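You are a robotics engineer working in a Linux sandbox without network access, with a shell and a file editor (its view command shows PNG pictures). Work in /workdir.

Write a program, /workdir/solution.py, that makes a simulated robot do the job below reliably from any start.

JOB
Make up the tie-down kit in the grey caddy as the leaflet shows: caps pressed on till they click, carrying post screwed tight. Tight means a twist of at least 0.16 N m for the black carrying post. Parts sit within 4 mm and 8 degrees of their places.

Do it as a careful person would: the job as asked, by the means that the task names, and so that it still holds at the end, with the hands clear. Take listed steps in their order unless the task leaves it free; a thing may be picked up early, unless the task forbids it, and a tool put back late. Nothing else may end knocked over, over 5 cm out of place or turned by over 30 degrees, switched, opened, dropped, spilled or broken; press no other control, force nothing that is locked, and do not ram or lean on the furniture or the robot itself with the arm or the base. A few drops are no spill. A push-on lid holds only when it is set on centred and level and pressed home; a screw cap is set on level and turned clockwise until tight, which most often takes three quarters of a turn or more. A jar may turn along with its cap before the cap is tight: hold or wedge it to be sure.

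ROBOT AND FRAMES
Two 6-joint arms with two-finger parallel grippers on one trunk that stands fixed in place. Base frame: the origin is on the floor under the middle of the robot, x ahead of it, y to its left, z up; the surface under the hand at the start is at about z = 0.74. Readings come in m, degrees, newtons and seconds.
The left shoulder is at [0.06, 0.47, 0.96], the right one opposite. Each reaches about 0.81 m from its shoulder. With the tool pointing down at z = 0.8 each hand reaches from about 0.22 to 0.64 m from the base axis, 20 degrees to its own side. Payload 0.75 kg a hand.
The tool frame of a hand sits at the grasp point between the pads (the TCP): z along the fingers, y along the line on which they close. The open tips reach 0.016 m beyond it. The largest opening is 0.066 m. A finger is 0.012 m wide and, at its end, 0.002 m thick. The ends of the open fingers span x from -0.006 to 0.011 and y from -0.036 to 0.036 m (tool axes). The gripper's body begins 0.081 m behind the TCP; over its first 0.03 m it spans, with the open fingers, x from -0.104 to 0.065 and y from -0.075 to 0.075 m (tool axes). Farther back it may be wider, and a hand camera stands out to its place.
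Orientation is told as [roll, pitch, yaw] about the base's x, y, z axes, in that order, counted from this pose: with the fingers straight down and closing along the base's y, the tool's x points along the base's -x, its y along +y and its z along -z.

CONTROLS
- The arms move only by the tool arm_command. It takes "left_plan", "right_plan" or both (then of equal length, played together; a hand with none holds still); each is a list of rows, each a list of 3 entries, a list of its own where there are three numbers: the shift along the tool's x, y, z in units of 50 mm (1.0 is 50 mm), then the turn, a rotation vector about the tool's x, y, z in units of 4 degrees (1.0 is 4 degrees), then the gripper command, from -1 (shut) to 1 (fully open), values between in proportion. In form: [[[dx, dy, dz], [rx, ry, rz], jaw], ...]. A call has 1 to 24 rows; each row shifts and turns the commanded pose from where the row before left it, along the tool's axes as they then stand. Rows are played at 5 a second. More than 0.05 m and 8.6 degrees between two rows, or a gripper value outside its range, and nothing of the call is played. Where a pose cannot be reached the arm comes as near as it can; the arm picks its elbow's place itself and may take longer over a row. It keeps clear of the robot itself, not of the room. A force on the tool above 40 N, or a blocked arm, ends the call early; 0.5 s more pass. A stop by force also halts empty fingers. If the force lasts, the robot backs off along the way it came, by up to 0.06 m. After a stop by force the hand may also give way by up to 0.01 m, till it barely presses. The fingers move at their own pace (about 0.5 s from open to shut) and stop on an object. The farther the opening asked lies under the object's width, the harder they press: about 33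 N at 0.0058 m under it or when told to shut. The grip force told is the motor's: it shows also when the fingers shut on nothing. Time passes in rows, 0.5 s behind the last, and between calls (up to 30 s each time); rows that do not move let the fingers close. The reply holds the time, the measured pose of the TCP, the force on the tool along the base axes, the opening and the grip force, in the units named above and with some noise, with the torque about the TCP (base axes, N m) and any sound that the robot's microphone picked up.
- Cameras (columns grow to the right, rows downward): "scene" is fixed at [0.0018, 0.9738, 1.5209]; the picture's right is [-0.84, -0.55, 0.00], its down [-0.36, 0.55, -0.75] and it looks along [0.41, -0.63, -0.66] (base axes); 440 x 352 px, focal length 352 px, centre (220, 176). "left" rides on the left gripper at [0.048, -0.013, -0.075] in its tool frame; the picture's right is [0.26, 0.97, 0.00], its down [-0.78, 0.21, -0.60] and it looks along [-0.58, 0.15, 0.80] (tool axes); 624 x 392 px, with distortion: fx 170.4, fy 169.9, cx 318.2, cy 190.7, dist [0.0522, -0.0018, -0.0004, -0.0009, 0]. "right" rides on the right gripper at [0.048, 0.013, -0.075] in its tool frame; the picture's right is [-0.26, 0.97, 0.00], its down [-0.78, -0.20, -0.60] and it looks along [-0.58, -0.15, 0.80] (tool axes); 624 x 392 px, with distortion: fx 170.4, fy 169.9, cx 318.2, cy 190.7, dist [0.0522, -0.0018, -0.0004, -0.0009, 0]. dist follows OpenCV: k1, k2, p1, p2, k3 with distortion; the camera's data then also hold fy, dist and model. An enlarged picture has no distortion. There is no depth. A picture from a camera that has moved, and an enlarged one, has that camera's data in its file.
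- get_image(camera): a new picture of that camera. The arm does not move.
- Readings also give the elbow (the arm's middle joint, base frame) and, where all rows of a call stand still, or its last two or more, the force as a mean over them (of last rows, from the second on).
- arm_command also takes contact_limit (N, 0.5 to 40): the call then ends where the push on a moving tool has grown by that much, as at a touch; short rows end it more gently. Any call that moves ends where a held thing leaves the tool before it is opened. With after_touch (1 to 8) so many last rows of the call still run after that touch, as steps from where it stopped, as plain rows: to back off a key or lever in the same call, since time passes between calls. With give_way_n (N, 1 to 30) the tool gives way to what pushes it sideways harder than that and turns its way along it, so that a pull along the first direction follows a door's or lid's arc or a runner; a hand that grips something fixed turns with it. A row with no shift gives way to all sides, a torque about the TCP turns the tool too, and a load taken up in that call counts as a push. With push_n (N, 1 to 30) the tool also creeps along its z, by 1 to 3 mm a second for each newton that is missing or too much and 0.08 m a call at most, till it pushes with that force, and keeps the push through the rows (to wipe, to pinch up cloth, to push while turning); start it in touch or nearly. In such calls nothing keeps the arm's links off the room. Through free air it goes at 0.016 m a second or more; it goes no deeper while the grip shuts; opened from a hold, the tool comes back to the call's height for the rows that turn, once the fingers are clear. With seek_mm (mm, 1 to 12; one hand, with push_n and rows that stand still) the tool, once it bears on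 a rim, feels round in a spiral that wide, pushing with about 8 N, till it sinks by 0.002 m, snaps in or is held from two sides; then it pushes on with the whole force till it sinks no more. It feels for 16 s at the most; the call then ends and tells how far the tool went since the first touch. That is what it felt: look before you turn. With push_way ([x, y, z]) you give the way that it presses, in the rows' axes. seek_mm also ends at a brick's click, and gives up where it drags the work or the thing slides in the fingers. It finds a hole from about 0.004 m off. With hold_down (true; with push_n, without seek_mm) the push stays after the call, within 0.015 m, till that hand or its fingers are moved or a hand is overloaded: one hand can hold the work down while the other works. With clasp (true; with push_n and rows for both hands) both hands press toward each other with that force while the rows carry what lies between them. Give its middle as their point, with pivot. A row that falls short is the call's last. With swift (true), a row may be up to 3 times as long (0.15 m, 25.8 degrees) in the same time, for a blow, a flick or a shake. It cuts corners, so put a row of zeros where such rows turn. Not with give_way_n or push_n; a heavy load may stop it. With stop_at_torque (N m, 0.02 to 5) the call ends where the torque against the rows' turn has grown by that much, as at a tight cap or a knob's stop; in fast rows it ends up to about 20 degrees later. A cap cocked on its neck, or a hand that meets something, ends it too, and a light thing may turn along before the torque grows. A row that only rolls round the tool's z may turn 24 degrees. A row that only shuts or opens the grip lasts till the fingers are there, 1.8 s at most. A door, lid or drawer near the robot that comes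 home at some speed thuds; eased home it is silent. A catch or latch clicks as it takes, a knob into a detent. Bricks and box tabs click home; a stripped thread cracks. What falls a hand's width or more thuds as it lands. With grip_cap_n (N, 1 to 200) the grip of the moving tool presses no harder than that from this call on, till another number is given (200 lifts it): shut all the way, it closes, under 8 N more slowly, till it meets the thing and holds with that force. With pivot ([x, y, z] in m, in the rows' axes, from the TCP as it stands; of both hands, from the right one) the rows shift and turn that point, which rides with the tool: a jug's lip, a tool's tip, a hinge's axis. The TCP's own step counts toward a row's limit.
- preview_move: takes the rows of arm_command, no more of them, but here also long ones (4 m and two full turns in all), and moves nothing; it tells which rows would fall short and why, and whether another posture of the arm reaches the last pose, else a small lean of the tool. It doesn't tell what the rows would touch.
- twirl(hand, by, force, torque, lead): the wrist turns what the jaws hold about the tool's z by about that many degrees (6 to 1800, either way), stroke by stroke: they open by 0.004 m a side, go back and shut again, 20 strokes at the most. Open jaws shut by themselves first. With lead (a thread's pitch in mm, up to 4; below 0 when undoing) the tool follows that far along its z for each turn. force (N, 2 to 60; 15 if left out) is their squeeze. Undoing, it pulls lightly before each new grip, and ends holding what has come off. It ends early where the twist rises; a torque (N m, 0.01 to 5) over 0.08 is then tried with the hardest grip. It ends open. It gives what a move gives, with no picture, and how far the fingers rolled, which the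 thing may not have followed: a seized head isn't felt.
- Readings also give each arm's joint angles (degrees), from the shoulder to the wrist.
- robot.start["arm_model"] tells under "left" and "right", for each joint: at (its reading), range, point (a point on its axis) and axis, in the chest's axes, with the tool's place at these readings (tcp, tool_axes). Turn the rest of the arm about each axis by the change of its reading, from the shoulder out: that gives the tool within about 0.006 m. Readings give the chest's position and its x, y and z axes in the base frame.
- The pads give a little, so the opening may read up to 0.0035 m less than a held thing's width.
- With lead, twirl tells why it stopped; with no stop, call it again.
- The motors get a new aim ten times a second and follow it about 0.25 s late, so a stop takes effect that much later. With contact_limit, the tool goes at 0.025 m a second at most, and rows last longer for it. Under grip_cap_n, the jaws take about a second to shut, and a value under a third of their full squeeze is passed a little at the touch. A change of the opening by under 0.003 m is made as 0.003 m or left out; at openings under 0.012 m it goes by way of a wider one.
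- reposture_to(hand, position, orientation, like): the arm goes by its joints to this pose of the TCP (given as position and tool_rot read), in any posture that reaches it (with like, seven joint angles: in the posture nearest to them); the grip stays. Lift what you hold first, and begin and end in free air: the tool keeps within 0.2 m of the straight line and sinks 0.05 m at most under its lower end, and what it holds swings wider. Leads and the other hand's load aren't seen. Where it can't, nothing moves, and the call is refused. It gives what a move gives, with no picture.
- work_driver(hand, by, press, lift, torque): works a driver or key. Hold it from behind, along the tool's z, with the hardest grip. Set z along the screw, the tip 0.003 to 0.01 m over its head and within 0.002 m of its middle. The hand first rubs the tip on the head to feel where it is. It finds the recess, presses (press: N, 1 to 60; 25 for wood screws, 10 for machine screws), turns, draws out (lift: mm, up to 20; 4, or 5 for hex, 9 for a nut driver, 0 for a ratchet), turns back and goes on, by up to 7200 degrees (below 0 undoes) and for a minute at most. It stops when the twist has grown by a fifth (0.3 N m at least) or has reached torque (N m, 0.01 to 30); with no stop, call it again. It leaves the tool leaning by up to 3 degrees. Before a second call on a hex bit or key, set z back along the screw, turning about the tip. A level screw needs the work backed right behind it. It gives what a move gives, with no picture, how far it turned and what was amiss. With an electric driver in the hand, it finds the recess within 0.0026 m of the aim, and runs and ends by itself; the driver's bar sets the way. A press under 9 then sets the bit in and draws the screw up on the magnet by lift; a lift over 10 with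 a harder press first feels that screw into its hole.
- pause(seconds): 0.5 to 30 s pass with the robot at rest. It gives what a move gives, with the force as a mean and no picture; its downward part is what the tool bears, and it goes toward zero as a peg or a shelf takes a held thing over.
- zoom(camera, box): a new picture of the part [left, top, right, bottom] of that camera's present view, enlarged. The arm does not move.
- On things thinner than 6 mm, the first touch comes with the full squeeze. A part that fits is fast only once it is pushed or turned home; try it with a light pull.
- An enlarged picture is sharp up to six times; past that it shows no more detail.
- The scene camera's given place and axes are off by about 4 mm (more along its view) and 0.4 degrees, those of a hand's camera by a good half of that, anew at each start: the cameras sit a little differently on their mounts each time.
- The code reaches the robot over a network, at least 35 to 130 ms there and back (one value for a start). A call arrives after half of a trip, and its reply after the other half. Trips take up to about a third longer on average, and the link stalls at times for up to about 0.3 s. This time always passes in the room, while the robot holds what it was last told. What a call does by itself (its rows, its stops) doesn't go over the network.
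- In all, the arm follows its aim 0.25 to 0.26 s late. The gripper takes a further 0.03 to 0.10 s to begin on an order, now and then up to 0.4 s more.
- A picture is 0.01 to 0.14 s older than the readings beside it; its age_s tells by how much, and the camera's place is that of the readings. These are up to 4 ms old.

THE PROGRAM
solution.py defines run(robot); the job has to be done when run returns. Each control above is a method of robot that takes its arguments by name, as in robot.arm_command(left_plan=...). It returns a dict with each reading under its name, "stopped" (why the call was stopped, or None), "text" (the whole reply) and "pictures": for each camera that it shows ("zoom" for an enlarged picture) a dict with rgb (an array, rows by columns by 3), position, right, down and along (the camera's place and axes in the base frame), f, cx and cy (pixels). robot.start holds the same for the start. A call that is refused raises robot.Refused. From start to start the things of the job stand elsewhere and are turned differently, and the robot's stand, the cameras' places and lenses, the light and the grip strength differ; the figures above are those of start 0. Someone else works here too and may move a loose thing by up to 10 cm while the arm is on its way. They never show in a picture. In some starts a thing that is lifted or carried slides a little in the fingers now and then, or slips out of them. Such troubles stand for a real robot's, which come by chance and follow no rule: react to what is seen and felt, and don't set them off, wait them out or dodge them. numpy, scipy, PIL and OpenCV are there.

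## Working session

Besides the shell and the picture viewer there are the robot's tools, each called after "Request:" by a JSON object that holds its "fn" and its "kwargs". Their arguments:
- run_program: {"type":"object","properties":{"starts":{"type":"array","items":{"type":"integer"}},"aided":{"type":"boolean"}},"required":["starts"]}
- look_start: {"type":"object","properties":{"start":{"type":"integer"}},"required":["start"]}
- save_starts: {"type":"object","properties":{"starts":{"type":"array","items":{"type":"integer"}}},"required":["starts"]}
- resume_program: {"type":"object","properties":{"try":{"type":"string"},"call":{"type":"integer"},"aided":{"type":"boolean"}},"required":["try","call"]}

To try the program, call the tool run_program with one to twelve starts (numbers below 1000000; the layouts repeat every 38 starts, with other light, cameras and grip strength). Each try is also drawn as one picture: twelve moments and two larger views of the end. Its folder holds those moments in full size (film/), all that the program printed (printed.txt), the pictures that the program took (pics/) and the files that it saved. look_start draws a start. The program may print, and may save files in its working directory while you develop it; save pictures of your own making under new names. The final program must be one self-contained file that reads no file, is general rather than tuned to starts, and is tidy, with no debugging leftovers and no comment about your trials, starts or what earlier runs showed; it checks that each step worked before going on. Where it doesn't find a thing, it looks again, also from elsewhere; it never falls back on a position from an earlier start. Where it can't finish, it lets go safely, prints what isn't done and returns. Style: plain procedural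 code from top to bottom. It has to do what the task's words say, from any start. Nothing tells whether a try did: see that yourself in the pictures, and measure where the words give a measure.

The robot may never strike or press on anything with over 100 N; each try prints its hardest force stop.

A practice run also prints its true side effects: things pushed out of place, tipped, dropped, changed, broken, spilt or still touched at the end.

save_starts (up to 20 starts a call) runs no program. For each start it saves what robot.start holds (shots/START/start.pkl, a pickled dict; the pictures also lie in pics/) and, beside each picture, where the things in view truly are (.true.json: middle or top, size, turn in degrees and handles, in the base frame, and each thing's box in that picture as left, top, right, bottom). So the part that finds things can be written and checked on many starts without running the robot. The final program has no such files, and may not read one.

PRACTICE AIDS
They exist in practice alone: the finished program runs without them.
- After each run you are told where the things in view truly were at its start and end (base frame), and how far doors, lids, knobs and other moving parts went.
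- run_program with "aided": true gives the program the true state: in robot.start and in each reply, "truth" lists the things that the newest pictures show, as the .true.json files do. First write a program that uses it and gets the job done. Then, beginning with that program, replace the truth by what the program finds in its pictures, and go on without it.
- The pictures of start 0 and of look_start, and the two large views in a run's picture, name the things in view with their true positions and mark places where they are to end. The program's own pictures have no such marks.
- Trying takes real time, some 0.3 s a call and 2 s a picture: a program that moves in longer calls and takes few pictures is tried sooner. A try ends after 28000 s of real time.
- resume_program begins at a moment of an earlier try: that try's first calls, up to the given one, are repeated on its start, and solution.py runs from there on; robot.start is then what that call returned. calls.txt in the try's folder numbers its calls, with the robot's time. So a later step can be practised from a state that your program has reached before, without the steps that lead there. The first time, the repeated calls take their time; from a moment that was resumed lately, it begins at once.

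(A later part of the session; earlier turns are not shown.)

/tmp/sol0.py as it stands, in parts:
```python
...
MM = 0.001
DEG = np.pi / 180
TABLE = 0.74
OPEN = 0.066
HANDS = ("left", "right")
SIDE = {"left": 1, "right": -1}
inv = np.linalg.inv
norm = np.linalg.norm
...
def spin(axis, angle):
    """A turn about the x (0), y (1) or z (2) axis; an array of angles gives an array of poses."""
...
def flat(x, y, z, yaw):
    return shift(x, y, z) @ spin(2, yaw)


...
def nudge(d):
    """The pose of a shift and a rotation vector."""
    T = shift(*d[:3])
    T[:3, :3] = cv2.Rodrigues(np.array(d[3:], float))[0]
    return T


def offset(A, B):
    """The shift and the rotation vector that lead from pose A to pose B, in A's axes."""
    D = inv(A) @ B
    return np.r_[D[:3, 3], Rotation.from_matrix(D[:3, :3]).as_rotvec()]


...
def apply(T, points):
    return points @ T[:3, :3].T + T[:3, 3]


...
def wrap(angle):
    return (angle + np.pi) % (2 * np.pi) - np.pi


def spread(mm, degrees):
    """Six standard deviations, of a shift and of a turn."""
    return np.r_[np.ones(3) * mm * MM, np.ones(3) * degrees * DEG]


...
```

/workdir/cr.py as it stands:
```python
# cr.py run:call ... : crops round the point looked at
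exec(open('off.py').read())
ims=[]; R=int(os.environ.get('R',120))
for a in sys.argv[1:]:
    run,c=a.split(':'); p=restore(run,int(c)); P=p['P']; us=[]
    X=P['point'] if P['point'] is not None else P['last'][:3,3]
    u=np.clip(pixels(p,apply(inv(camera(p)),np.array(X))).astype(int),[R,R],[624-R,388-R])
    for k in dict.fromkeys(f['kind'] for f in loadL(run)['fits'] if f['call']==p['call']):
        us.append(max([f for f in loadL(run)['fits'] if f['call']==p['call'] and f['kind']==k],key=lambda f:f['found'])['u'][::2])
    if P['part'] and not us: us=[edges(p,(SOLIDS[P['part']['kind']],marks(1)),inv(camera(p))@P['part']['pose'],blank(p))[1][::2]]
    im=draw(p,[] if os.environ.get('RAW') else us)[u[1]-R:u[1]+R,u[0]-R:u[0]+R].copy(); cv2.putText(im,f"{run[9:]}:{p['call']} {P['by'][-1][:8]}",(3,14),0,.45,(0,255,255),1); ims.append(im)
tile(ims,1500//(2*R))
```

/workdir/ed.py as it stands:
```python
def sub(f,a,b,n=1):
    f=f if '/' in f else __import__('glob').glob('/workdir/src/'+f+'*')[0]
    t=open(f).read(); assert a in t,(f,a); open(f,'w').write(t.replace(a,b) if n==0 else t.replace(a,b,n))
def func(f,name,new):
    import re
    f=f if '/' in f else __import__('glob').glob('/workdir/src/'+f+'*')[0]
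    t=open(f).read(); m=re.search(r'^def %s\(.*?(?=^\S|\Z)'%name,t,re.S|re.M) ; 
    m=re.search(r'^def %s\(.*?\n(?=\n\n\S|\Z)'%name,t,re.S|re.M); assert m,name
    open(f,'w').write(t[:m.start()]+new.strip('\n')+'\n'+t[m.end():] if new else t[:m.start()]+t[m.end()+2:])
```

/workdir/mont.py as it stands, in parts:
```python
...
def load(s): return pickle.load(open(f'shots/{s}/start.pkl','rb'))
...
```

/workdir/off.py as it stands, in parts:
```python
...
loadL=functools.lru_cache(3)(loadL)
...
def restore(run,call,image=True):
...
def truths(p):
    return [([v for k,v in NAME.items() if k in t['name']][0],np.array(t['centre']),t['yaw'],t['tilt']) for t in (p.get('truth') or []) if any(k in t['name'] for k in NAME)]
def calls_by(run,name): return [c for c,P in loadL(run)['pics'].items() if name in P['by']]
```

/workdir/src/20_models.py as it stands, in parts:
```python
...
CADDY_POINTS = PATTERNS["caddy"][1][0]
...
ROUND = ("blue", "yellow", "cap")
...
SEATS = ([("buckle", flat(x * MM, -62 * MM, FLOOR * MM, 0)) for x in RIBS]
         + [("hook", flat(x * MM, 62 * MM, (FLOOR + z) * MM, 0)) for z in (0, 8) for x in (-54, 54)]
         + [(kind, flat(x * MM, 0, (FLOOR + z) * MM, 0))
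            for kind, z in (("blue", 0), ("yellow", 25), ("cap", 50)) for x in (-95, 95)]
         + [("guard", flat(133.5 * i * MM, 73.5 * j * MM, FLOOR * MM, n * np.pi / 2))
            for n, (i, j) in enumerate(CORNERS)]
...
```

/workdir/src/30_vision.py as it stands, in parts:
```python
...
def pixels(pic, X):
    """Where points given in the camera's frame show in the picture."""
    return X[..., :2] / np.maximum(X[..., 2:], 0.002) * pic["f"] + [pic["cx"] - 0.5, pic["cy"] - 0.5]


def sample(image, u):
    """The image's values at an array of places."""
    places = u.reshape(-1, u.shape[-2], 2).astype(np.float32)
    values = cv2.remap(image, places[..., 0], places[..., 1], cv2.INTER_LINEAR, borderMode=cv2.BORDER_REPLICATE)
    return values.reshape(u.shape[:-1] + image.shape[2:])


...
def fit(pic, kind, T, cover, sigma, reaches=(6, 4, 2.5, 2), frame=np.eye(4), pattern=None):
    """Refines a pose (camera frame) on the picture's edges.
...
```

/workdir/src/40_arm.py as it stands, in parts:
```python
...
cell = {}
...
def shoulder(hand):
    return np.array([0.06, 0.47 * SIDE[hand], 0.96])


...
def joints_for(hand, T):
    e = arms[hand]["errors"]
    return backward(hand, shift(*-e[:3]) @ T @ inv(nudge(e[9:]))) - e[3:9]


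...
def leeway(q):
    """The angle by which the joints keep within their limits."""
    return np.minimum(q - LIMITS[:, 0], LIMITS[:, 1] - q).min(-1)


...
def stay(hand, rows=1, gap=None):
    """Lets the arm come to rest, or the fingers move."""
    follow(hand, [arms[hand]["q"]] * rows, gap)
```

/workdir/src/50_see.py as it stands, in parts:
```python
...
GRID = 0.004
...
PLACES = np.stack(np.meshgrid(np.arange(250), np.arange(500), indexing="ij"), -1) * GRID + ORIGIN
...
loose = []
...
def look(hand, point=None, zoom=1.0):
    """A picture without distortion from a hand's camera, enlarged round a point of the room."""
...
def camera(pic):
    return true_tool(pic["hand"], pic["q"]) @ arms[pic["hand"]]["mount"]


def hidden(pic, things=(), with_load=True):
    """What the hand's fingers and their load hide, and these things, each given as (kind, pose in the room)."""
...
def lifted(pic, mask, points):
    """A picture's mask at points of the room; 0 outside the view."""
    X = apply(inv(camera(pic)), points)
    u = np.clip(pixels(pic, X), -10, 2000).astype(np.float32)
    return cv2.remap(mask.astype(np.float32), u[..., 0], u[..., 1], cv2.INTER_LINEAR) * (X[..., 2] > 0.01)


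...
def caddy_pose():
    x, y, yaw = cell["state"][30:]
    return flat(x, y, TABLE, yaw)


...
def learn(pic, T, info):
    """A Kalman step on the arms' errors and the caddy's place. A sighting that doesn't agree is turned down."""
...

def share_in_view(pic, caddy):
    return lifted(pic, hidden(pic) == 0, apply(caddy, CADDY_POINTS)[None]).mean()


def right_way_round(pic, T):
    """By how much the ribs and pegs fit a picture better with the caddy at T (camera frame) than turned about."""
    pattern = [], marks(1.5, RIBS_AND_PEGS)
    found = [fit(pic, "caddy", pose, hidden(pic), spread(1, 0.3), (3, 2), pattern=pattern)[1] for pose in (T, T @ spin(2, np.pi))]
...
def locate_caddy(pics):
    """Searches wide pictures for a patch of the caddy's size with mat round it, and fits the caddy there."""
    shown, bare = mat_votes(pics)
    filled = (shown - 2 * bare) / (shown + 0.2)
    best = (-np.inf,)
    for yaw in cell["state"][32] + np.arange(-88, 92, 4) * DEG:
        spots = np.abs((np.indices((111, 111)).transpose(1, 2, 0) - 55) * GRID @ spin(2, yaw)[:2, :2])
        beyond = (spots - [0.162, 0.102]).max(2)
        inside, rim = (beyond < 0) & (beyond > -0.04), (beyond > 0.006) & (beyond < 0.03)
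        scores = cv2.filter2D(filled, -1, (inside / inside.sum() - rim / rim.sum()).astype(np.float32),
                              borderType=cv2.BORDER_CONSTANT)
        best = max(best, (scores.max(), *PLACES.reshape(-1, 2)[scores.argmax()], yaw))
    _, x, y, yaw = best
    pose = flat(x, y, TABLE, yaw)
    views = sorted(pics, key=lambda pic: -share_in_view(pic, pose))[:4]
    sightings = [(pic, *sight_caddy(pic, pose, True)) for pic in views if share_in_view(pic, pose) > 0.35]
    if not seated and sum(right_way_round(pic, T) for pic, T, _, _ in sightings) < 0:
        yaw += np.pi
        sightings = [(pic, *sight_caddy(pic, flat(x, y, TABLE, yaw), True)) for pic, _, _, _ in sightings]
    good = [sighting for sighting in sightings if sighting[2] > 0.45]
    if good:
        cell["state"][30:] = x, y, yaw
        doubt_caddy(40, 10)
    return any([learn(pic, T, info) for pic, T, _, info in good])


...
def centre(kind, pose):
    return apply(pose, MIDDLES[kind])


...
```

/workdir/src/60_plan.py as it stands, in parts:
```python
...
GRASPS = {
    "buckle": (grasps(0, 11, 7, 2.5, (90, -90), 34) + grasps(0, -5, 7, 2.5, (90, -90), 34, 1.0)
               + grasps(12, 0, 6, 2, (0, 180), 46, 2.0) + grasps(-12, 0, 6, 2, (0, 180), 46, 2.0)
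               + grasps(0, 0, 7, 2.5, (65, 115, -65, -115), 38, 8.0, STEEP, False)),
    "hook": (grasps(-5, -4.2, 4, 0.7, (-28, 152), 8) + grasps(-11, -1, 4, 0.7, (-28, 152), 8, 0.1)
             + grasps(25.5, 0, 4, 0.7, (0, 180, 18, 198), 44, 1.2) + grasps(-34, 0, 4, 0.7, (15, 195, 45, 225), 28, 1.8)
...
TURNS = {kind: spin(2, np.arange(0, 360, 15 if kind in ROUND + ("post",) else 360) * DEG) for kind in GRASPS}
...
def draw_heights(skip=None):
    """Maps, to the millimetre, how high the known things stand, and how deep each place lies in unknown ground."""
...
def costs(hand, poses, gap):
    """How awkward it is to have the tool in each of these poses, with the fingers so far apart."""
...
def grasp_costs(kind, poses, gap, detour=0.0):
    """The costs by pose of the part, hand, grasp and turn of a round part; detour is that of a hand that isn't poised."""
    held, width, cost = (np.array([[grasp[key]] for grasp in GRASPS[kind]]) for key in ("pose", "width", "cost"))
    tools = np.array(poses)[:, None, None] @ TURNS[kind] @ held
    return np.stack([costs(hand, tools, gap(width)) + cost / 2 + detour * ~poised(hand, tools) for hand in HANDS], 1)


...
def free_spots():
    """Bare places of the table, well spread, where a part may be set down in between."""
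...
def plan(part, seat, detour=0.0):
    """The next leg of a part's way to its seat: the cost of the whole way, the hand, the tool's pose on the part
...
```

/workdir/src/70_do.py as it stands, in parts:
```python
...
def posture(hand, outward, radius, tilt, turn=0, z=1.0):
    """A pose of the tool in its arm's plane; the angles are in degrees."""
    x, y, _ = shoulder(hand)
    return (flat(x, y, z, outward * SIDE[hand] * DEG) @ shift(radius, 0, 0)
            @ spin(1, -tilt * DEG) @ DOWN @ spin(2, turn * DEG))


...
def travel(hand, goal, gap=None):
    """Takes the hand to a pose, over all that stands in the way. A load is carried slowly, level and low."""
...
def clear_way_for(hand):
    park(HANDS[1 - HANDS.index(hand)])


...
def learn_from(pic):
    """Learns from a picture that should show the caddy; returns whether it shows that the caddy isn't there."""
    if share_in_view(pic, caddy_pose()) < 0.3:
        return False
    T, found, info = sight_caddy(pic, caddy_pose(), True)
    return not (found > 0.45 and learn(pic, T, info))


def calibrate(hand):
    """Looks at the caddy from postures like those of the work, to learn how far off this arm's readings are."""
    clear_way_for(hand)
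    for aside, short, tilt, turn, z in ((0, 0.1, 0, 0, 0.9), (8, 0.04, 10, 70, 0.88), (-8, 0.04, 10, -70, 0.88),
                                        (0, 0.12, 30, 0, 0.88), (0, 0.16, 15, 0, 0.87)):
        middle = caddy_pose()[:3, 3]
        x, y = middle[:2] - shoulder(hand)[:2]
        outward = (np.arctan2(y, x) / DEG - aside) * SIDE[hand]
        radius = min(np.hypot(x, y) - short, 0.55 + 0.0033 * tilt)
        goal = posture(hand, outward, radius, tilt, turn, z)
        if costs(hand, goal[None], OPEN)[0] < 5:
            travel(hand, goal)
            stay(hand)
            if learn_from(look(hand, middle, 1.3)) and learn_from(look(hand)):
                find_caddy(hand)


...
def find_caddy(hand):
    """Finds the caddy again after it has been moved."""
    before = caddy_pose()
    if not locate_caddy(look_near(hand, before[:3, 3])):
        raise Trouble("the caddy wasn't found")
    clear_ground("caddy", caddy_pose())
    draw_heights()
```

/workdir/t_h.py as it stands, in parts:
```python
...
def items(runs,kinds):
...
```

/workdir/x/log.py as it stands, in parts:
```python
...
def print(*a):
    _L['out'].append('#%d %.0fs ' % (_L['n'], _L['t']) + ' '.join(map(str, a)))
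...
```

View /workdir/v/a.png

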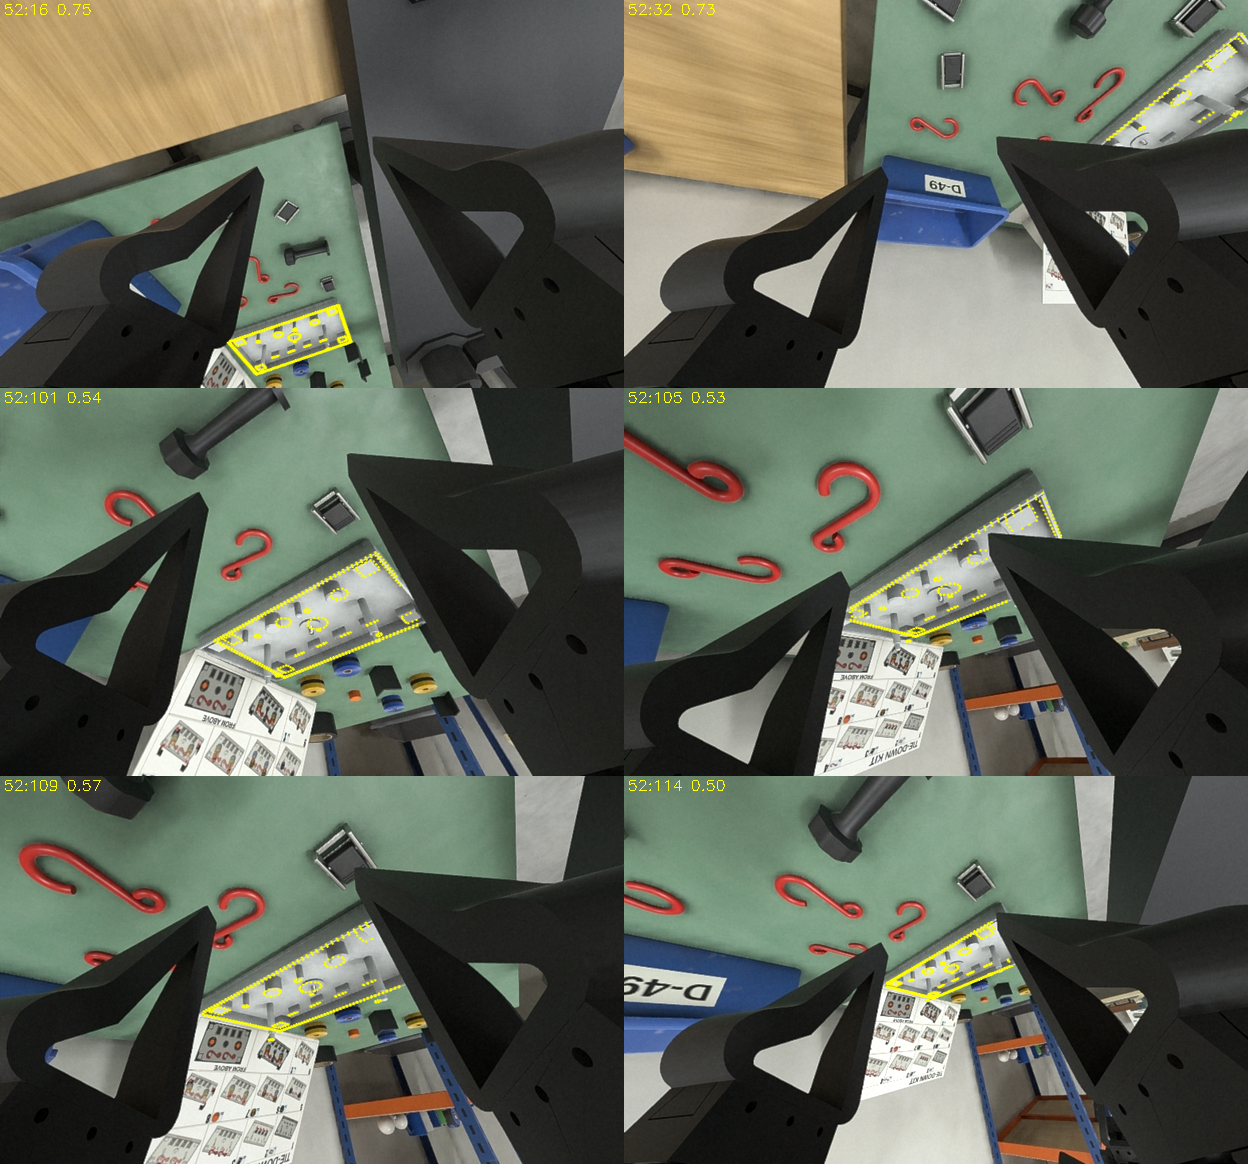

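```bash
cd /workdir && cat > t38.py <<'E'
exec(open('off.py').read())
import glob
np.set_printoptions(precision=0,suppress=True,linewidth=200)
for p in sorted(sum([glob.glob('runs/%s*/L.pkl'%g) for g in sys.argv[1:]],[])):
    run=p[5:-6]; L=loadL(run); s=''; E=[]
    for c,P in L['pics'].items():
        if P['hand']=='right' and 'calibrate' in P['by']:
            F=[f for f in L['fits'] if f['call']==c and f['kind']=='caddy']
            if F: T=inv(F[-1]['T']); s+=' %.2f@%.0f'%(F[-1]['found'],np.arctan2(T[2,3],norm(T[:2,3]))/DEG)
        if P['hand']=='right' and 'inspect' in P['by']:
            F=[f for f in L['fits'] if f['call']==c and f['kind'] in('hook','buckle') and f['found']>.6]
            if F:
                f=F[-1]; X=centre(f['kind'],f['C']@f['T']); tr=[t for t in truths(f) if t[0]==f['kind'] and norm(t[1]-X)<.04]
                if tr: E.append((X-tr[0][1])/MM)
    if len(E)>2: print(run[1:3]+run[9:],s,'| n',len(E),np.mean(E,0),np.std(E,0))
E
(ulimit -v 3000000; timeout 400 python3 t38.py 021 023 025)
```

```text
210  0.87@36 0.77@36 0.83@34 | n 5 [-7. -4. -1.] [0. 1. 1.]
211  0.88@41 0.80@41 0.83@37 | n 4 [ 2. -2.  1.] [1. 0. 1.]
2112  0.89@37 0.75@37 0.80@36 | n 6 [ 1.  6. -0.] [1. 2. 1.]
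2117  0.90@42 0.82@42 0.80@39 | n 5 [ 2. -1. -1.] [0. 0. 0.]
2121  0.87@44 0.80@42 0.79@40 | n 12 [1. 4. 0.] [1. 1. 1.]
2125  0.81@54 0.66@42 0.74@40 | n 6 [-9. -6. -1.] [2. 1. 1.]
2129  0.88@33 0.84@31 0.86@30 | n 3 [-2. -6. -1.] [1. 3. 1.]
2137  0.84@27 0.79@27 0.23@25 0.17@25 0.27@25 0.74@25 0.78@25 | n 4 [ 4. 16. -2.] [3. 3. 1.]
2313  0.91@40 0.87@40 0.85@38 | n 5 [-4.  2.  2.] [1. 1. 1.]
2545  0.85@32 0.73@31 0.84@30 | n 3 [4. 5. 1.] [0. 1. 1.]
2553  0.84@28 0.82@28 0.19@26 0.28@26 0.33@25 0.77@27 0.83@27 | n 3 [-1. 16.  1.] [1. 1. 0.]
2556  0.83@35 0.78@34 0.79@33 | n 4 [-3.  5.  0.] [1. 1. 1.]
2557  0.89@40 0.83@41 0.79@38 | n 4 [ 0. -1.  1.] [1. 1. 1.]
2558  0.88@36 0.80@35 0.85@33 | n 3 [ 0. -1. -1.] [0. 1. 1.]
2560  0.87@33 0.82@32 0.82@30 | n 3 [-6.  4.  0.] [0. 1. 0.]
2561  0.91@36 0.83@36 0.85@34 | n 6 [ 2. -5. -0.] [1. 1. 1.]
2562  0.86@43 0.79@42 0.81@40 | n 7 [8. 3. 0.] [1. 1. 2.]
2564  0.79@46 0.84@42 0.69@40 | n 4 [3. 2. 1.] [0. 1. 1.]
```

```bash
cd /workdir && python3 - <<'E'
from ed import *
func('50','share_in_view','''
def share_in_view(pic, caddy):
    """The share of the caddy that a picture shows from high enough above."""
    points = apply(caddy, CADDY_POINTS)
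    sight = camera(pic)[:3, 3] - points
    return (lifted(pic, hidden(pic) == 0, points[None]) * (sight[:, 2] > 0.42 * norm(sight, axis=1))).mean()
''')
sub('50','''    good = [sighting for sighting in sightings if sighting[2] > 0.45]
''','''    enough = max([0.45] + [found - 0.2 for _, _, found, _ in sightings])
    good = [sighting for sighting in sightings if sighting[2] > enough]
''')
sub('70','return not (found > 0.45 and learn(pic, T, info))','return not (found > 0.55 and learn(pic, T, info))')
func('70','calibrate','''
def calibrate(hand):
    """Looks at the caddy from postures like those of the work, to learn how far off this arm's readings are."""
    clear_way_for(hand)
    for aside, short, tilt, turn in ((0, 0.1, 0, 0), (8, 0.04, 0, 60), (-8, 0.04, 0, -60), (0, 0.12, 30, 0), (0, 0.16, 15, 0)):
        middle = caddy_pose()[:3, 3]
        x, y = middle[:2] - shoulder(hand)[:2]
        outward = (np.arctan2(y, x) / DEG - aside) * SIDE[hand]
        radius = min(np.hypot(x, y) - short, 0.52 + 0.004 * tilt)
        goal = posture(hand, outward, radius, tilt, turn, np.clip(0.71 + 0.75 * (np.hypot(x, y) - radius), 0.88, 1.0))
        if costs(hand, goal[None], OPEN)[0] < 5:
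            travel(hand, goal)
            stay(hand)
            if learn_from(look(hand, middle, 1.3)) and learn_from(look(hand)):
                find_caddy(hand)
''')
E
cat > t39.py <<'E'
exec(open('off.py').read())
np.set_printoptions(precision=2,suppress=True,linewidth=200)
run='025_start64'; c=calls_by(run,'inspect'); c=[x for x in c if x>700][0]; p=restore(run,c)
part=loose[0]; seat=SEATS[-1][1]; draw_heights(skip=part); kind='post'
print(caddy_pose()[:2,3],len(loose))
take=grasp_costs(kind,[part['pose']],wide_gap)[0]; print('take',take.min(-1))
fin=grasp_costs(kind,[caddy_pose()@seat],easy_gap)[0].min(-1); print('fin',fin[:,0])
T=caddy_pose()@seat@GRASPS['post'][0]['pose']; print(joints_for('left',T)/DEG)
print(np.array(free_spots()).T)
for h in HANDS: print(h,[round(costs(h,(caddy_pose()@seat@t@GRASPS['post'][0]['pose'])[None],.045)[0],1) for t in TURNS['post'][::2]])
stops=[flat(x,y,TABLE,0) for x,y in free_spots()]
there=grasp_costs(kind,stops,wide_gap).min(-1); print(there.min(0))
for h in HANDS:
  for r in (.15,.2,.25,.3,.35,.4,.45,.5): print(h,r,[int(leeway(joints_for(h,posture(h,0,r,t,0,TABLE+.09)))/DEG) for t in (-90,-75,-60,-45,-30,0,30,45,60,75)])
E
timeout 200 python3 t39.py
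```

```text
[0.38 0.19] 1
take [[100.   100.   100.   100.   100.   100.   100.   100.   100.   100.   100.   100.   100.   100.   100.   100.   100.   100.   100.   100.   100.   100.   100.  ]
 [100.   100.     1.64 100.   100.   100.   100.   100.   100.   100.   100.   100.   100.   100.   100.   100.   100.   100.   100.   100.   100.     1.29 100.  ]]
fin [  0. 100.]
[ -42.01   22.93   99.38    0.06   57.3  -136.54]
[[ 0.57  0.61  0.6   0.54  0.4   0.47  0.32  0.59  0.57  0.52  0.28  0.37  0.45  0.58  0.59  0.32]
 [ 0.   -0.02  0.04 -0.04 -0.06 -0.06 -0.06 -0.08  0.1  -0.1  -0.12 -0.12 -0.13 -0.15  0.17 -0.18]]
left [np.float64(0.3), np.float64(1.2), np.float64(0.9), np.float64(0.3), np.float64(0.2), np.float64(0.1), np.float64(0.0), np.float64(0.0), np.float64(0.0), np.float64(0.0), np.float64(0.1), np.float64(0.2)]
right [np.float64(100.0), np.float64(100.0), np.float64(100.0), np.float64(100.0), np.float64(100.0), np.float64(100.0), np.float64(100.0), np.float64(100.0), np.float64(100.0), np.float64(100.0), np.float64(100.0), np.float64(100.0)]
[[100.   100.   100.   100.   100.     5.87   3.3    2.33   1.7    1.18   0.73   0.33   0.52   0.88   1.31   1.76   2.32   3.23 100.   100.   100.   100.   100.  ]
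 [  0.   100.   100.   100.   100.     4.91   3.18   2.35   1.72   1.19   0.73   0.33   0.33   0.73   1.18   1.66   2.22   2.96   4.61 100.   100.   100.   100.  ]]
left 0.15 [16, 26, 37, 33, 25, 7, -11, -88, -28, -29]
left 0.2 [8, 19, 30, 43, 36, 16, -10, -99, -98, -88]
left 0.25 [0, 11, 23, 37, 47, 26, -94, -99, -99, -99]
left 0.3 [-9, 2, 16, 31, 44, 31, -10, -99, -99, -99]
left 0.35 [-21, -7, 7, 23, 37, 35, -7, -99, -99, -99]
left 0.4 [-44, -24, -4, 14, 29, 40, -3, -99, -99, -99]
left 0.45 [-44, -34, -23, 0, 19, 40, 0, -99, -99, -99]
left 0.5 [-45, -34, -23, -14, 0, 32, 6, -99, -99, -99]
right 0.15 [15, 25, 36, 34, 26, 8, -10, -33, -26, -28]
right 0.2 [7, 17, 29, 41, 36, 17, -7, -100, -99, -63]
right 0.25 [-1, 10, 22, 36, 47, 27, -9, -101, -101, -100]
right 0.3 [-11, 1, 15, 29, 44, 33, -8, -102, -102, -102]
right 0.35 [-22, -8, 6, 22, 36, 37, -5, -102, -102, -102]
right 0.4 [-45, -25, -5, 13, 28, 42, -1, -102, -102, -102]
right 0.45 [-46, -35, -24, -1, 18, 39, 2, -102, -102, -102]
right 0.5 [-46, -35, -24, -14, -1, 31, 7, -101, -102, -102]
```

```bash
cd /workdir && python3 - <<'E'
from ed import *
func('60','free_spots','''
def free_spots():
    """Bare places of the table where a part may be set down in between: in the reach of both hands, and of each alone."""
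    taken = ~cell["bare"] | (cell["near"][::4, ::4] > 0)
    room = cv2.distanceTransform((~taken).astype(np.uint8), cv2.DIST_L2, 5) * GRID
    free, spots = (room > 0.052) & (PLACES[..., 0] < 0.62), []
    for near in [(0.3, 0.0)] * 9 + [(0.4, 0.45), (0.4, 0.2), (0.4, -0.25)] * 3:
        if free.any():
            worth = np.minimum(room, 0.085) - 0.15 * norm(PLACES - near, axis=2) + free
            spots.append(PLACES.reshape(-1, 2)[worth.argmax()])
            free &= norm(PLACES - spots[-1], axis=2) > 0.05 + 0.15 * abs(spots[-1][1])
    return spots
''')
E
cat >> t39.py <<'E'
print(plan(part,seat)[::3])
E
timeout 200 python3 t39.py | grep -v -E "^(left|right) " | tail -12; python3 lg.py 025_start45 125 205 -p -h | cut -c1-1500; python3 lg.py 025_start45 395 480 -p -h | cut -c1-1500;  python3 lg.py 025_start58 690 760 -p -h | cut -c1-1000
```

```text
take [[100.   100.   100.   100.   100.   100.   100.   100.   100.   100.   100.   100.   100.   100.   100.   100.   100.   100.   100.   100.   100.   100.   100.  ]
 [100.   100.     1.64 100.   100.   100.   100.   100.   100.   100.   100.   100.   100.   100.   100.   100.   100.   100.   100.   100.   100.     1.29 100.  ]]
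fin [  0. 100.]
[ -42.01   22.93   99.38    0.06   57.3  -136.54]
[[ 0.3   0.36  0.33  0.42  0.4   0.28  0.36  0.48  0.47  0.4   0.57  0.4   0.36  0.56  0.46  0.5   0.57  0.31]
 [-0.07 -0.06 -0.12 -0.06 -0.12 -0.16 -0.18 -0.06 -0.12  0.45  0.2  -0.25  0.56  0.28 -0.18  0.52  0.12 -0.25]]
[[  0.   100.   100.   100.   100.     4.94   3.21   2.33   1.71   1.18   0.73   0.33   0.33   0.73   1.18   1.65   2.21   2.95   4.6  100.   100.   100.   100.  ]
 [  0.   100.   100.   100.   100.     4.91   3.17   2.39   1.77   1.24   0.73   0.33   0.33   0.73   1.18   1.66   2.22   2.95   4.61 100.   100.   100.   100.  ]]
(np.float64(10.601128663277471), array([[-0.  , -0.64, -0.77,  0.37],
       [ 0.  , -0.77,  0.64, -0.15],
       [-1.  ,  0.  ,  0.  ,  0.76],
       [ 0.  ,  0.  ,  0.  ,  1.  ]]))
127 buckle isn't where it was | 142 plan buckle [257 -75 747 ] cost 1.7 left w34 tilt 10 | 146 plan buckle [256 -78 747 ] cost 2.8 left w34 tilt 10 | 151 plan buckle [255 -76 747 ] cost 2.5 left w34 tilt 10 | 164 held moved [4.7 0.2 -0.1 0.5 -0.8 0.1] [0.9] | 174 held moved [-0.1 0. -2.1 -1.6 15 -0.3] [0.7 9 93 94 92 68] | 174 buckle: 1.3a 11z 14d | 189 buckle: 7.5a 10z 1.9d | 192 held moved [8.6 0.4 -1.1 -0.2 7.3 0.4] [0.56 83 82 97 97 66] | 198 buckle: 1.5a 2.0z 0.6d | 202 ok? 0.52 1.5a -1.1z 0.7d | 202 plan buckle [338 -126 747 ] cost 2.6 right w34 tilt 1 stop [280 0.]
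402 hook: 0.6a 1.5z 1.8d | 406 ok? 0.87 0.3a 1.4z 0.9d | 406 plan hook [558 10 743] cost 4.3 left w28 tilt 28 | 410 plan hook [556 8.1 744 ] cost 4.1 left w28 tilt 28 | 421 held moved [-1.8 -0.6 0.9 0.4 0.3 -0.3] [0.33 36 35 47 26 42] | 427 held moved [0.7 0.8 -2.4 -1.4 -4.9 1.9] [0.33 0 0 0 0 49] | 427 hook: 1.0a 5.4z 5.6d | 436 held moved [4.4 0.7 13 0.6 23 -0.4] [0.39 4 47 4 85 5] | 436 hook: 6.1a -22z 23d | 447 held moved [5.9 1.6 4.2 -1.2 0.4 -1.1] [0.19 43 33 65 84 24] | 447 hook: 0.7a -8.9z 2.1d | 451 hook doesn't sit on its seat | 473 ok? 0.61 0.5a -3.6z 3.0d | 475 ok? 0.61 0.6a -3.3z 3.0d | 475 plan blue [320 631 752] cost 0.0 left w54 tilt 1 | 479 plan blue [321 628 752] cost 0.0 left w54 tilt 1
696 guard: 1.6a 2.0z 0.2d | 700 ok? 0.93 1.4a -2.0z 2.0d | 700 plan guard [532 617 762] cost 0.1 left w4 tilt 1 | 705 plan guard [534 618 762] cost 0.1 left w4 tilt 1 | 721 guard: 1.1a 1.7z 1.2d | 725 ok? 0.93 0.6a -2.1z 1.0d | 725 no way to take the guard to its place
```

```bash
cd /workdir && R=120 RAW=1 timeout 120 python3 cr.py 025_start45:146 025_start45:151 025_start45:164 025_start45:202 025_start45:406 025_start45:410 025_start45:421 025_start45:427 025_start45:436 025_start45:447 025_start45:451 025_start45:473
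```

```text
(no output)
```

View /workdir/v/a.png

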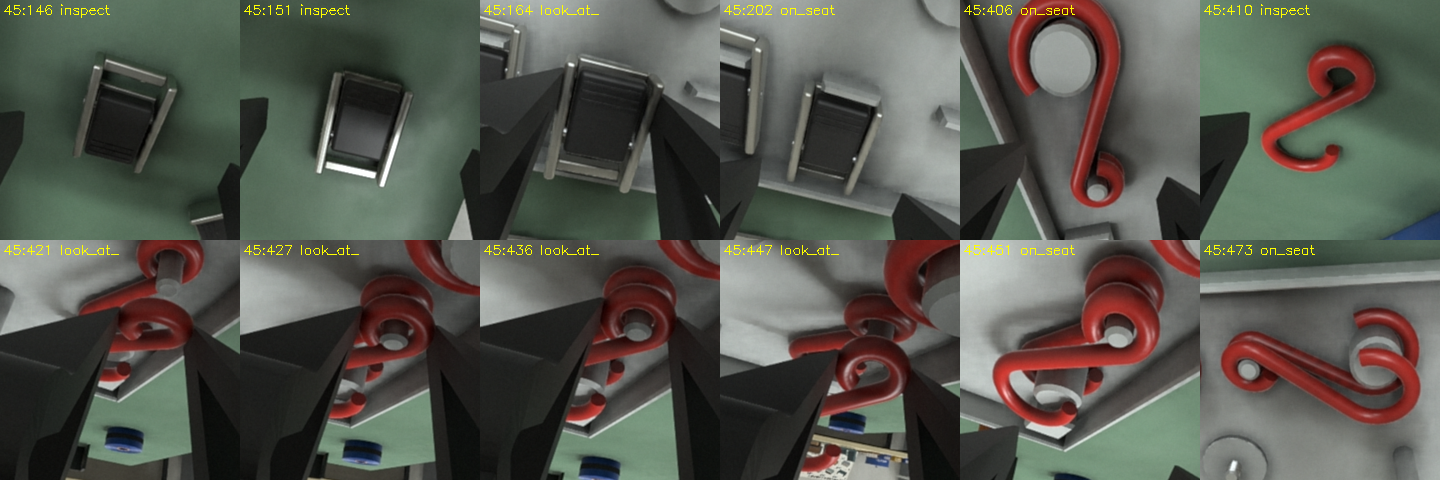

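```bash
cd /workdir && cat > mks.py <<'E'
# dataset of on_seat pictures and buckle inspections, with the truth
exec(open('off.py').read())
import glob
S=[];B=[]
for p in sorted(sum([glob.glob('runs/%s*/L.pkl'%g) for g in sys.argv[1:]],[])):
    run=p[5:-6]; L=loadL(run)
    for c,P in L['pics'].items():
        F=[f for f in L['fits'] if f['call']==c]
        tr=truths(dict(truth=L['calls'][c-1][2].get('truth')))
        if P['by'][-1]=='on_seat':
            n=len(P['seated']); kind,seat=SEATS[n]; cad=[f for f in F if f['kind']=='caddy']; G=[f for f in F if f['kind']==kind]
            if not G: continue
            g=max(G,key=lambda f:f['found']); d=offset(cad[-1]['T']@seat,g['T']); good=None; tc=[t for t in tr if t[0]=='caddy']
            if tc and kind not in('cap','post'):
                C=flat(*tc[0][1][:2],TABLE,tc[0][2]*DEG); want=centre(kind,C@seat); yaw=np.arctan2((C@seat)[1,0],(C@seat)[0,0])/DEG+180*(kind=='guard')
                near=[t for t in tr if t[0]==kind and norm(t[1]-want)<.0045 and t[3]<8 and (kind in ROUND or abs(wrap((t[2]-yaw)*DEG))<8*DEG)]
                good=bool(near)
            S.append(dict(run=run,call=c,n=n,kind=kind,found=g['found'],d=d,good=good,by=P['by'][-2],Tc=cad[-1]['T']))
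        if P['by'][-1]=='inspect' and P['part']['kind']=='buckle':
            G=[f for f in F if f['kind']=='buckle']
            if not G: continue
            W=G[0]['C']@G[0]['T']; t=[t for t in tr if t[0]=='buckle' and norm(t[1]-W[:3,3])<.03]
            if t and t[0][3]<5: B.append(dict(run=run,call=c,T=G[0]['T'],right=abs(wrap(np.arctan2(W[1,0],W[0,0])-t[0][2]*DEG))<1.5,flipped=len(G)>1,found=G[-1]['found']))
pickle.dump((S,B),open('seat.pkl','wb'))
np.set_printoptions(precision=2,suppress=True,linewidth=200)
for kind in ('buckle','hook','blue','yellow','cap','guard','post'):
    X=[s for s in S if s['kind']==kind and s['good'] is not False]
    print(kind,len(X),'found',np.percentile([s['found'] for s in X],[0,2,10,50]),'z',np.percentile([s['d'][2]/MM for s in X],[0,2,50,98,100]),'aside',np.percentile([norm(s['d'][:2])/MM for s in X],[50,98,100]))
    print('    bad:',[(s['run'][1:3]+s['run'][9:],s['call'],round(s['found'],2),round(s['d'][2]/MM,1),round(norm(s['d'][:2])/MM,1)) for s in S if s['kind']==kind and s['good'] is False and s['found']>.35])
print(len(B),[(b['run'],b['call']) for b in B if b['right']==b['flipped']])
E
(ulimit -v 3000000; timeout 500 python3 mks.py 021 022 023 025 | sed 's/np.float64//g')
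```

```text
buckle 68 found [0.63 0.68 0.72 0.84] z [-2.79 -2.25 -1.03  0.17  1.27] aside [1.1  2.93 3.15]
    bad: [('210', 245, 0.72, (-1.5), (1.4)), ('211', 474, 0.72, (-1.0), (1.3)), ('2112', 244, 0.8, (-0.8), (0.4)), ('2117', 200, 0.87, (-1.7), (2.5)), ('2121', 151, 0.7, (-0.3), (2.6)), ('2125', 178, 0.71, (-1.3), (1.2)), ('2129', 297, 0.81, (-1.3), (1.1)), ('2137', 185, 0.81, (-0.9), (0.7)), ('2225', 147, 0.76, (-1.9), (52.9)), ('223', 192, 0.77, (-0.8), (52.6)), ('2313', 233, 0.81, (-0.9), (1.2)), ('234', 186, 0.79, (-1.4), (1.9)), ('235', 151, 0.62, (7.0), (2.7)), ('235', 172, 0.36, (0.4), (2.7)), ('236', 120, 0.83, (-0.3), (1.0)), ('2375', 141, 0.79, (-0.6), (0.3)), ('238', 310, 0.85, (-1.2), (1.4)), ('2545', 202, 0.52, (-1.1), (1.5)), ('2545', 247, 0.83, (-0.3), (0.6)), ('2553', 178, 0.75, (-1.5), (0.4)), ('2556', 187, 0.86, (-0.5), (1.4)), ('2557', 190, 0.74, (-0.8), (1.3)), ('2558', 234, 0.81, (-0.8), (1.2)), ('2560', 230, 0.78, (-0.9), (0.5)), ('2562', 236, 0.91, (-0.8), (1.0)), ('2564', 180, 0.88, (-1.5), (1.7))]
hook 72 found [0.78 0.8  0.82 0.9 ] z [-0.92 -0.61  0.87  1.75  1.86] aside [0.71 1.48 1.62]
    bad: [('2545', 473, 0.61, (-3.6), (0.5)), ('2545', 475, 0.61, (-3.3), (0.6))]
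blue 36 found [0.63 0.63 0.67 0.77] z [-0.29 -0.13  0.46  0.74  0.78] aside [0.81 1.36 1.4 ]
    bad: []
yellow 36 found [0.65 0.66 0.68 0.84] z [-0.38 -0.25  0.41  1.    1.14] aside [0.77 1.35 1.37]
    bad: []
cap 84 found [0.75 0.76 0.79 0.86] z [0.2  0.49 2.54 3.61 3.78] aside [0.47 1.21 1.51]
    bad: []
guard 77 found [0.41 0.41 0.5  0.72] z [-5.32 -3.91 -1.23  1.62  2.03] aside [1.11 2.86 3.62]
    bad: [('2560', 740, 0.36, (-0.2), (2.0))]
post 14 found [0.74 0.76 0.79 0.85] z [0.05 0.13 0.83 1.48 1.49] aside [0.65 1.02 1.09]
    bad: []
157 [('021_start37', 295), ('025_start45', 146), ('025_start45', 151)]
```

```bash
cd /workdir && cat > t40.py <<'E'
exec(open('off.py').read())
np.set_printoptions(precision=2,suppress=True,linewidth=200)
S,B=pickle.load(open('seat.pkl','rb'))
def colour(pic,T):
    ends=[]
    for y in (0,15,-15):
        points=np.array([[(x,y+along,12) for x in range(-8,9,2)] for along in range(-4,5)])*MM
        r,g,b=np.log(sample(pic["smooth"],pixels(pic,apply(T,points))).reshape(-1,3).T+8)
        ends.append(np.stack([3*(r-g),3*(b-g),g],1))
    lever=np.median(ends[0],0)
    return norm(ends[1]-lever,axis=1).mean()-norm(ends[2]-lever,axis=1).mean()
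def stripes(pic,T):
    out=[]
    for s in (1,-1):
        points=np.array([[(x,s*y,9) for x in range(-8,9,2)] for y in np.arange(7,22.1,1)])*MM
        r,g,b=np.moveaxis(np.log(sample(pic["smooth"],pixels(pic,apply(T,points)))+8),-1,0)
        out.append([np.median(g,1).std(),np.median(g-r,1).max()])
    return np.subtract(*out)
def feats(p,T):
    cover=hidden(p); sg=spread(1,1); f=[]
    for k in('buckle','lever'):
        f.append(np.subtract(*[fit(p,k,X,cover,sg,(3,2))[1] for X in (T,T@spin(2,np.pi))]))
    return [*f,colour(p,T),*stripes(p,T)]
R=[];N=[]
for b in B:
    p=restore(b['run'],b['call']); T=b['T'] if b['right'] else b['T']@spin(2,np.pi)
    R.append(feats(p,T)); N.append((b['run'][1:3]+b['run'][9:],b['call']))
n=len(R)
for s in S:
    if s['kind']=='buckle' and s['found']>.62 and norm(s['d'][:2])<.005:
        p=restore(s['run'],s['call']); R.append(feats(p,s['Tc']@SEATS[s['n']][1]@nudge(s['d']))); N.append((s['run'][1:3]+s['run'][9:],s['call']))
R=np.array(R); pickle.dump((R,N,n),open('dir.pkl','wb'))
for X in(R[:n],R[n:]): print(np.percentile(X,[0,2,10,50],axis=0))
for i in np.flatnonzero((R[:,:3]<[0,0,.02]).any(1))[:30]: print(N[i],R[i])
E
(ulimit -v 3000000; timeout 500 python3 t40.py)
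```

```text
[[-0.2  -0.33 -0.38 -0.4  -0.25]
 [-0.12 -0.12  0.19 -0.03 -0.01]
 [ 0.01  0.09  0.37  0.07  0.06]
 [ 0.11  0.33  0.52  0.3   0.14]]
[[-0.16 -0.36  0.05  0.02 -0.01]
 [-0.13 -0.24  0.18  0.08 -0.  ]
 [-0.08  0.07  0.32  0.11  0.  ]
 [ 0.04  0.32  0.49  0.25  0.01]]
('210', 93) [ 0.   -0.14  0.36  0.16  0.05]
('2112', 139) [-0.1   0.3   0.66  0.27  0.2 ]
('2125', 224) [ 0.13 -0.03  0.71  0.23  0.17]
('2129', 235) [-0.07  0.44  0.66  0.38  0.14]
('2137', 190) [-0.01  0.25  0.38  0.1   0.06]
('2137', 295) [-0.06 -0.33 -0.35 -0.4  -0.25]
('2339', 130) [-0.13  0.33  0.19  0.14  0.07]
('2339', 154) [ 0.11 -0.02  0.39  0.13  0.02]
('234', 237) [-0.05  0.26  0.7   0.35  0.17]
('234', 263) [ 0.12 -0.13  0.67  0.28  0.16]
('238', 127) [-0.2   0.14  0.42  0.    0.16]
('2545', 127) [-0.18  0.26  0.59  0.02  0.15]
('2545', 146) [-0.07 -0.01 -0.16 -0.03  0.  ]
('2545', 151) [ 0.1   0.61 -0.38  0.28  0.13]
('2552', 304) [-0.01 -0.05  0.57  0.34  0.11]
('2552', 308) [-0.17  0.17  0.28  0.01  0.15]
('2552', 322) [-0.02 -0.24  0.49  0.24  0.17]
('2553', 182) [-0.08  0.25  0.44  0.38  0.15]
('2553', 234) [-0.1   0.46  0.49  0.42  0.15]
('2560', 103) [ 0.13 -0.04  0.52  0.23 -0.01]
('210', 114) [-0.03  0.23  0.32  0.13  0.01]
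('210', 159) [ 0.06 -0.36  0.05  0.1   0.01]
('211', 474) [-0.    0.61  0.54  0.27  0.01]
('2112', 204) [-0.05  0.58  0.53  0.17  0.02]
('2112', 244) [-0.05  0.32  0.43  0.16  0.01]
('2117', 117) [-0.1   0.47  0.52  0.19 -0.  ]
('2117', 157) [-0.08  0.22  0.44  0.2  -0.  ]
('2117', 200) [ 0.09 -0.04  0.32  0.12  0.03]
('2121', 151) [ 0.06 -0.21  0.18  0.02  0.01]
('2121', 214) [-0.05  0.53  0.51  0.13  0.02]
```

```bash
cd /workdir && cat > t41.py <<'E'
exec(open('off.py').read())
np.set_printoptions(precision=2,suppress=True,linewidth=200)
R,N,n=pickle.load(open('dir.pkl','rb'))
for w in ([1,1,1,1,0],[0,1,1,1,0],[1,1,1,1,2],[0,.5,1,1,1],[0,0,1,1,1],[0,1,1,0,0],[1,1,1,0,0]):
    s=R@w; o=np.argsort(s)[:5]; print(w,'med %.2f'%np.median(s),[(N[i],round(float(s[i]),2)) for i in o])
E
python3 t41.py; R=100 timeout 120 python3 cr.py 021_start37:295 025_start45:146 025_start45:151 025_start45:127 023_start8:127 025_start52:322 021_start0:159
```

```text
[1, 1, 1, 1, 0] med 1.15 [(('2137', 295), -1.14), (('2545', 146), -0.26), (('210', 159), -0.15), (('238', 265), -0.05), (('2121', 151), 0.04)]
[0, 1, 1, 1, 0] med 1.10 [(('2137', 295), -1.07), (('210', 159), -0.21), (('2545', 146), -0.19), (('238', 265), -0.05), (('2121', 151), -0.02)]
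[1, 1, 1, 1, 2] med 1.35 [(('2137', 295), -1.64), (('2545', 146), -0.25), (('210', 159), -0.14), (('238', 265), -0.07), (('2121', 151), 0.06)]
[0, 0.5, 1, 1, 1] med 1.02 [(('2137', 295), -1.16), (('2545', 146), -0.18), (('210', 159), -0.03), (('2121', 151), 0.1), (('238', 265), 0.1)]
[0, 0, 1, 1, 1] med 0.84 [(('2137', 295), -1.0), (('2545', 146), -0.18), (('2545', 151), 0.02), (('210', 159), 0.15), (('2121', 151), 0.2)]
[0, 1, 1, 0, 0] med 0.84 [(('2137', 295), -0.67), (('210', 159), -0.31), (('2545', 146), -0.16), (('238', 265), -0.14), (('2121', 151), -0.03)]
[1, 1, 1, 0, 0] med 0.92 [(('2137', 295), -0.74), (('210', 159), -0.25), (('2545', 146), -0.23), (('238', 265), -0.14), (('2121', 151), 0.03)]
```

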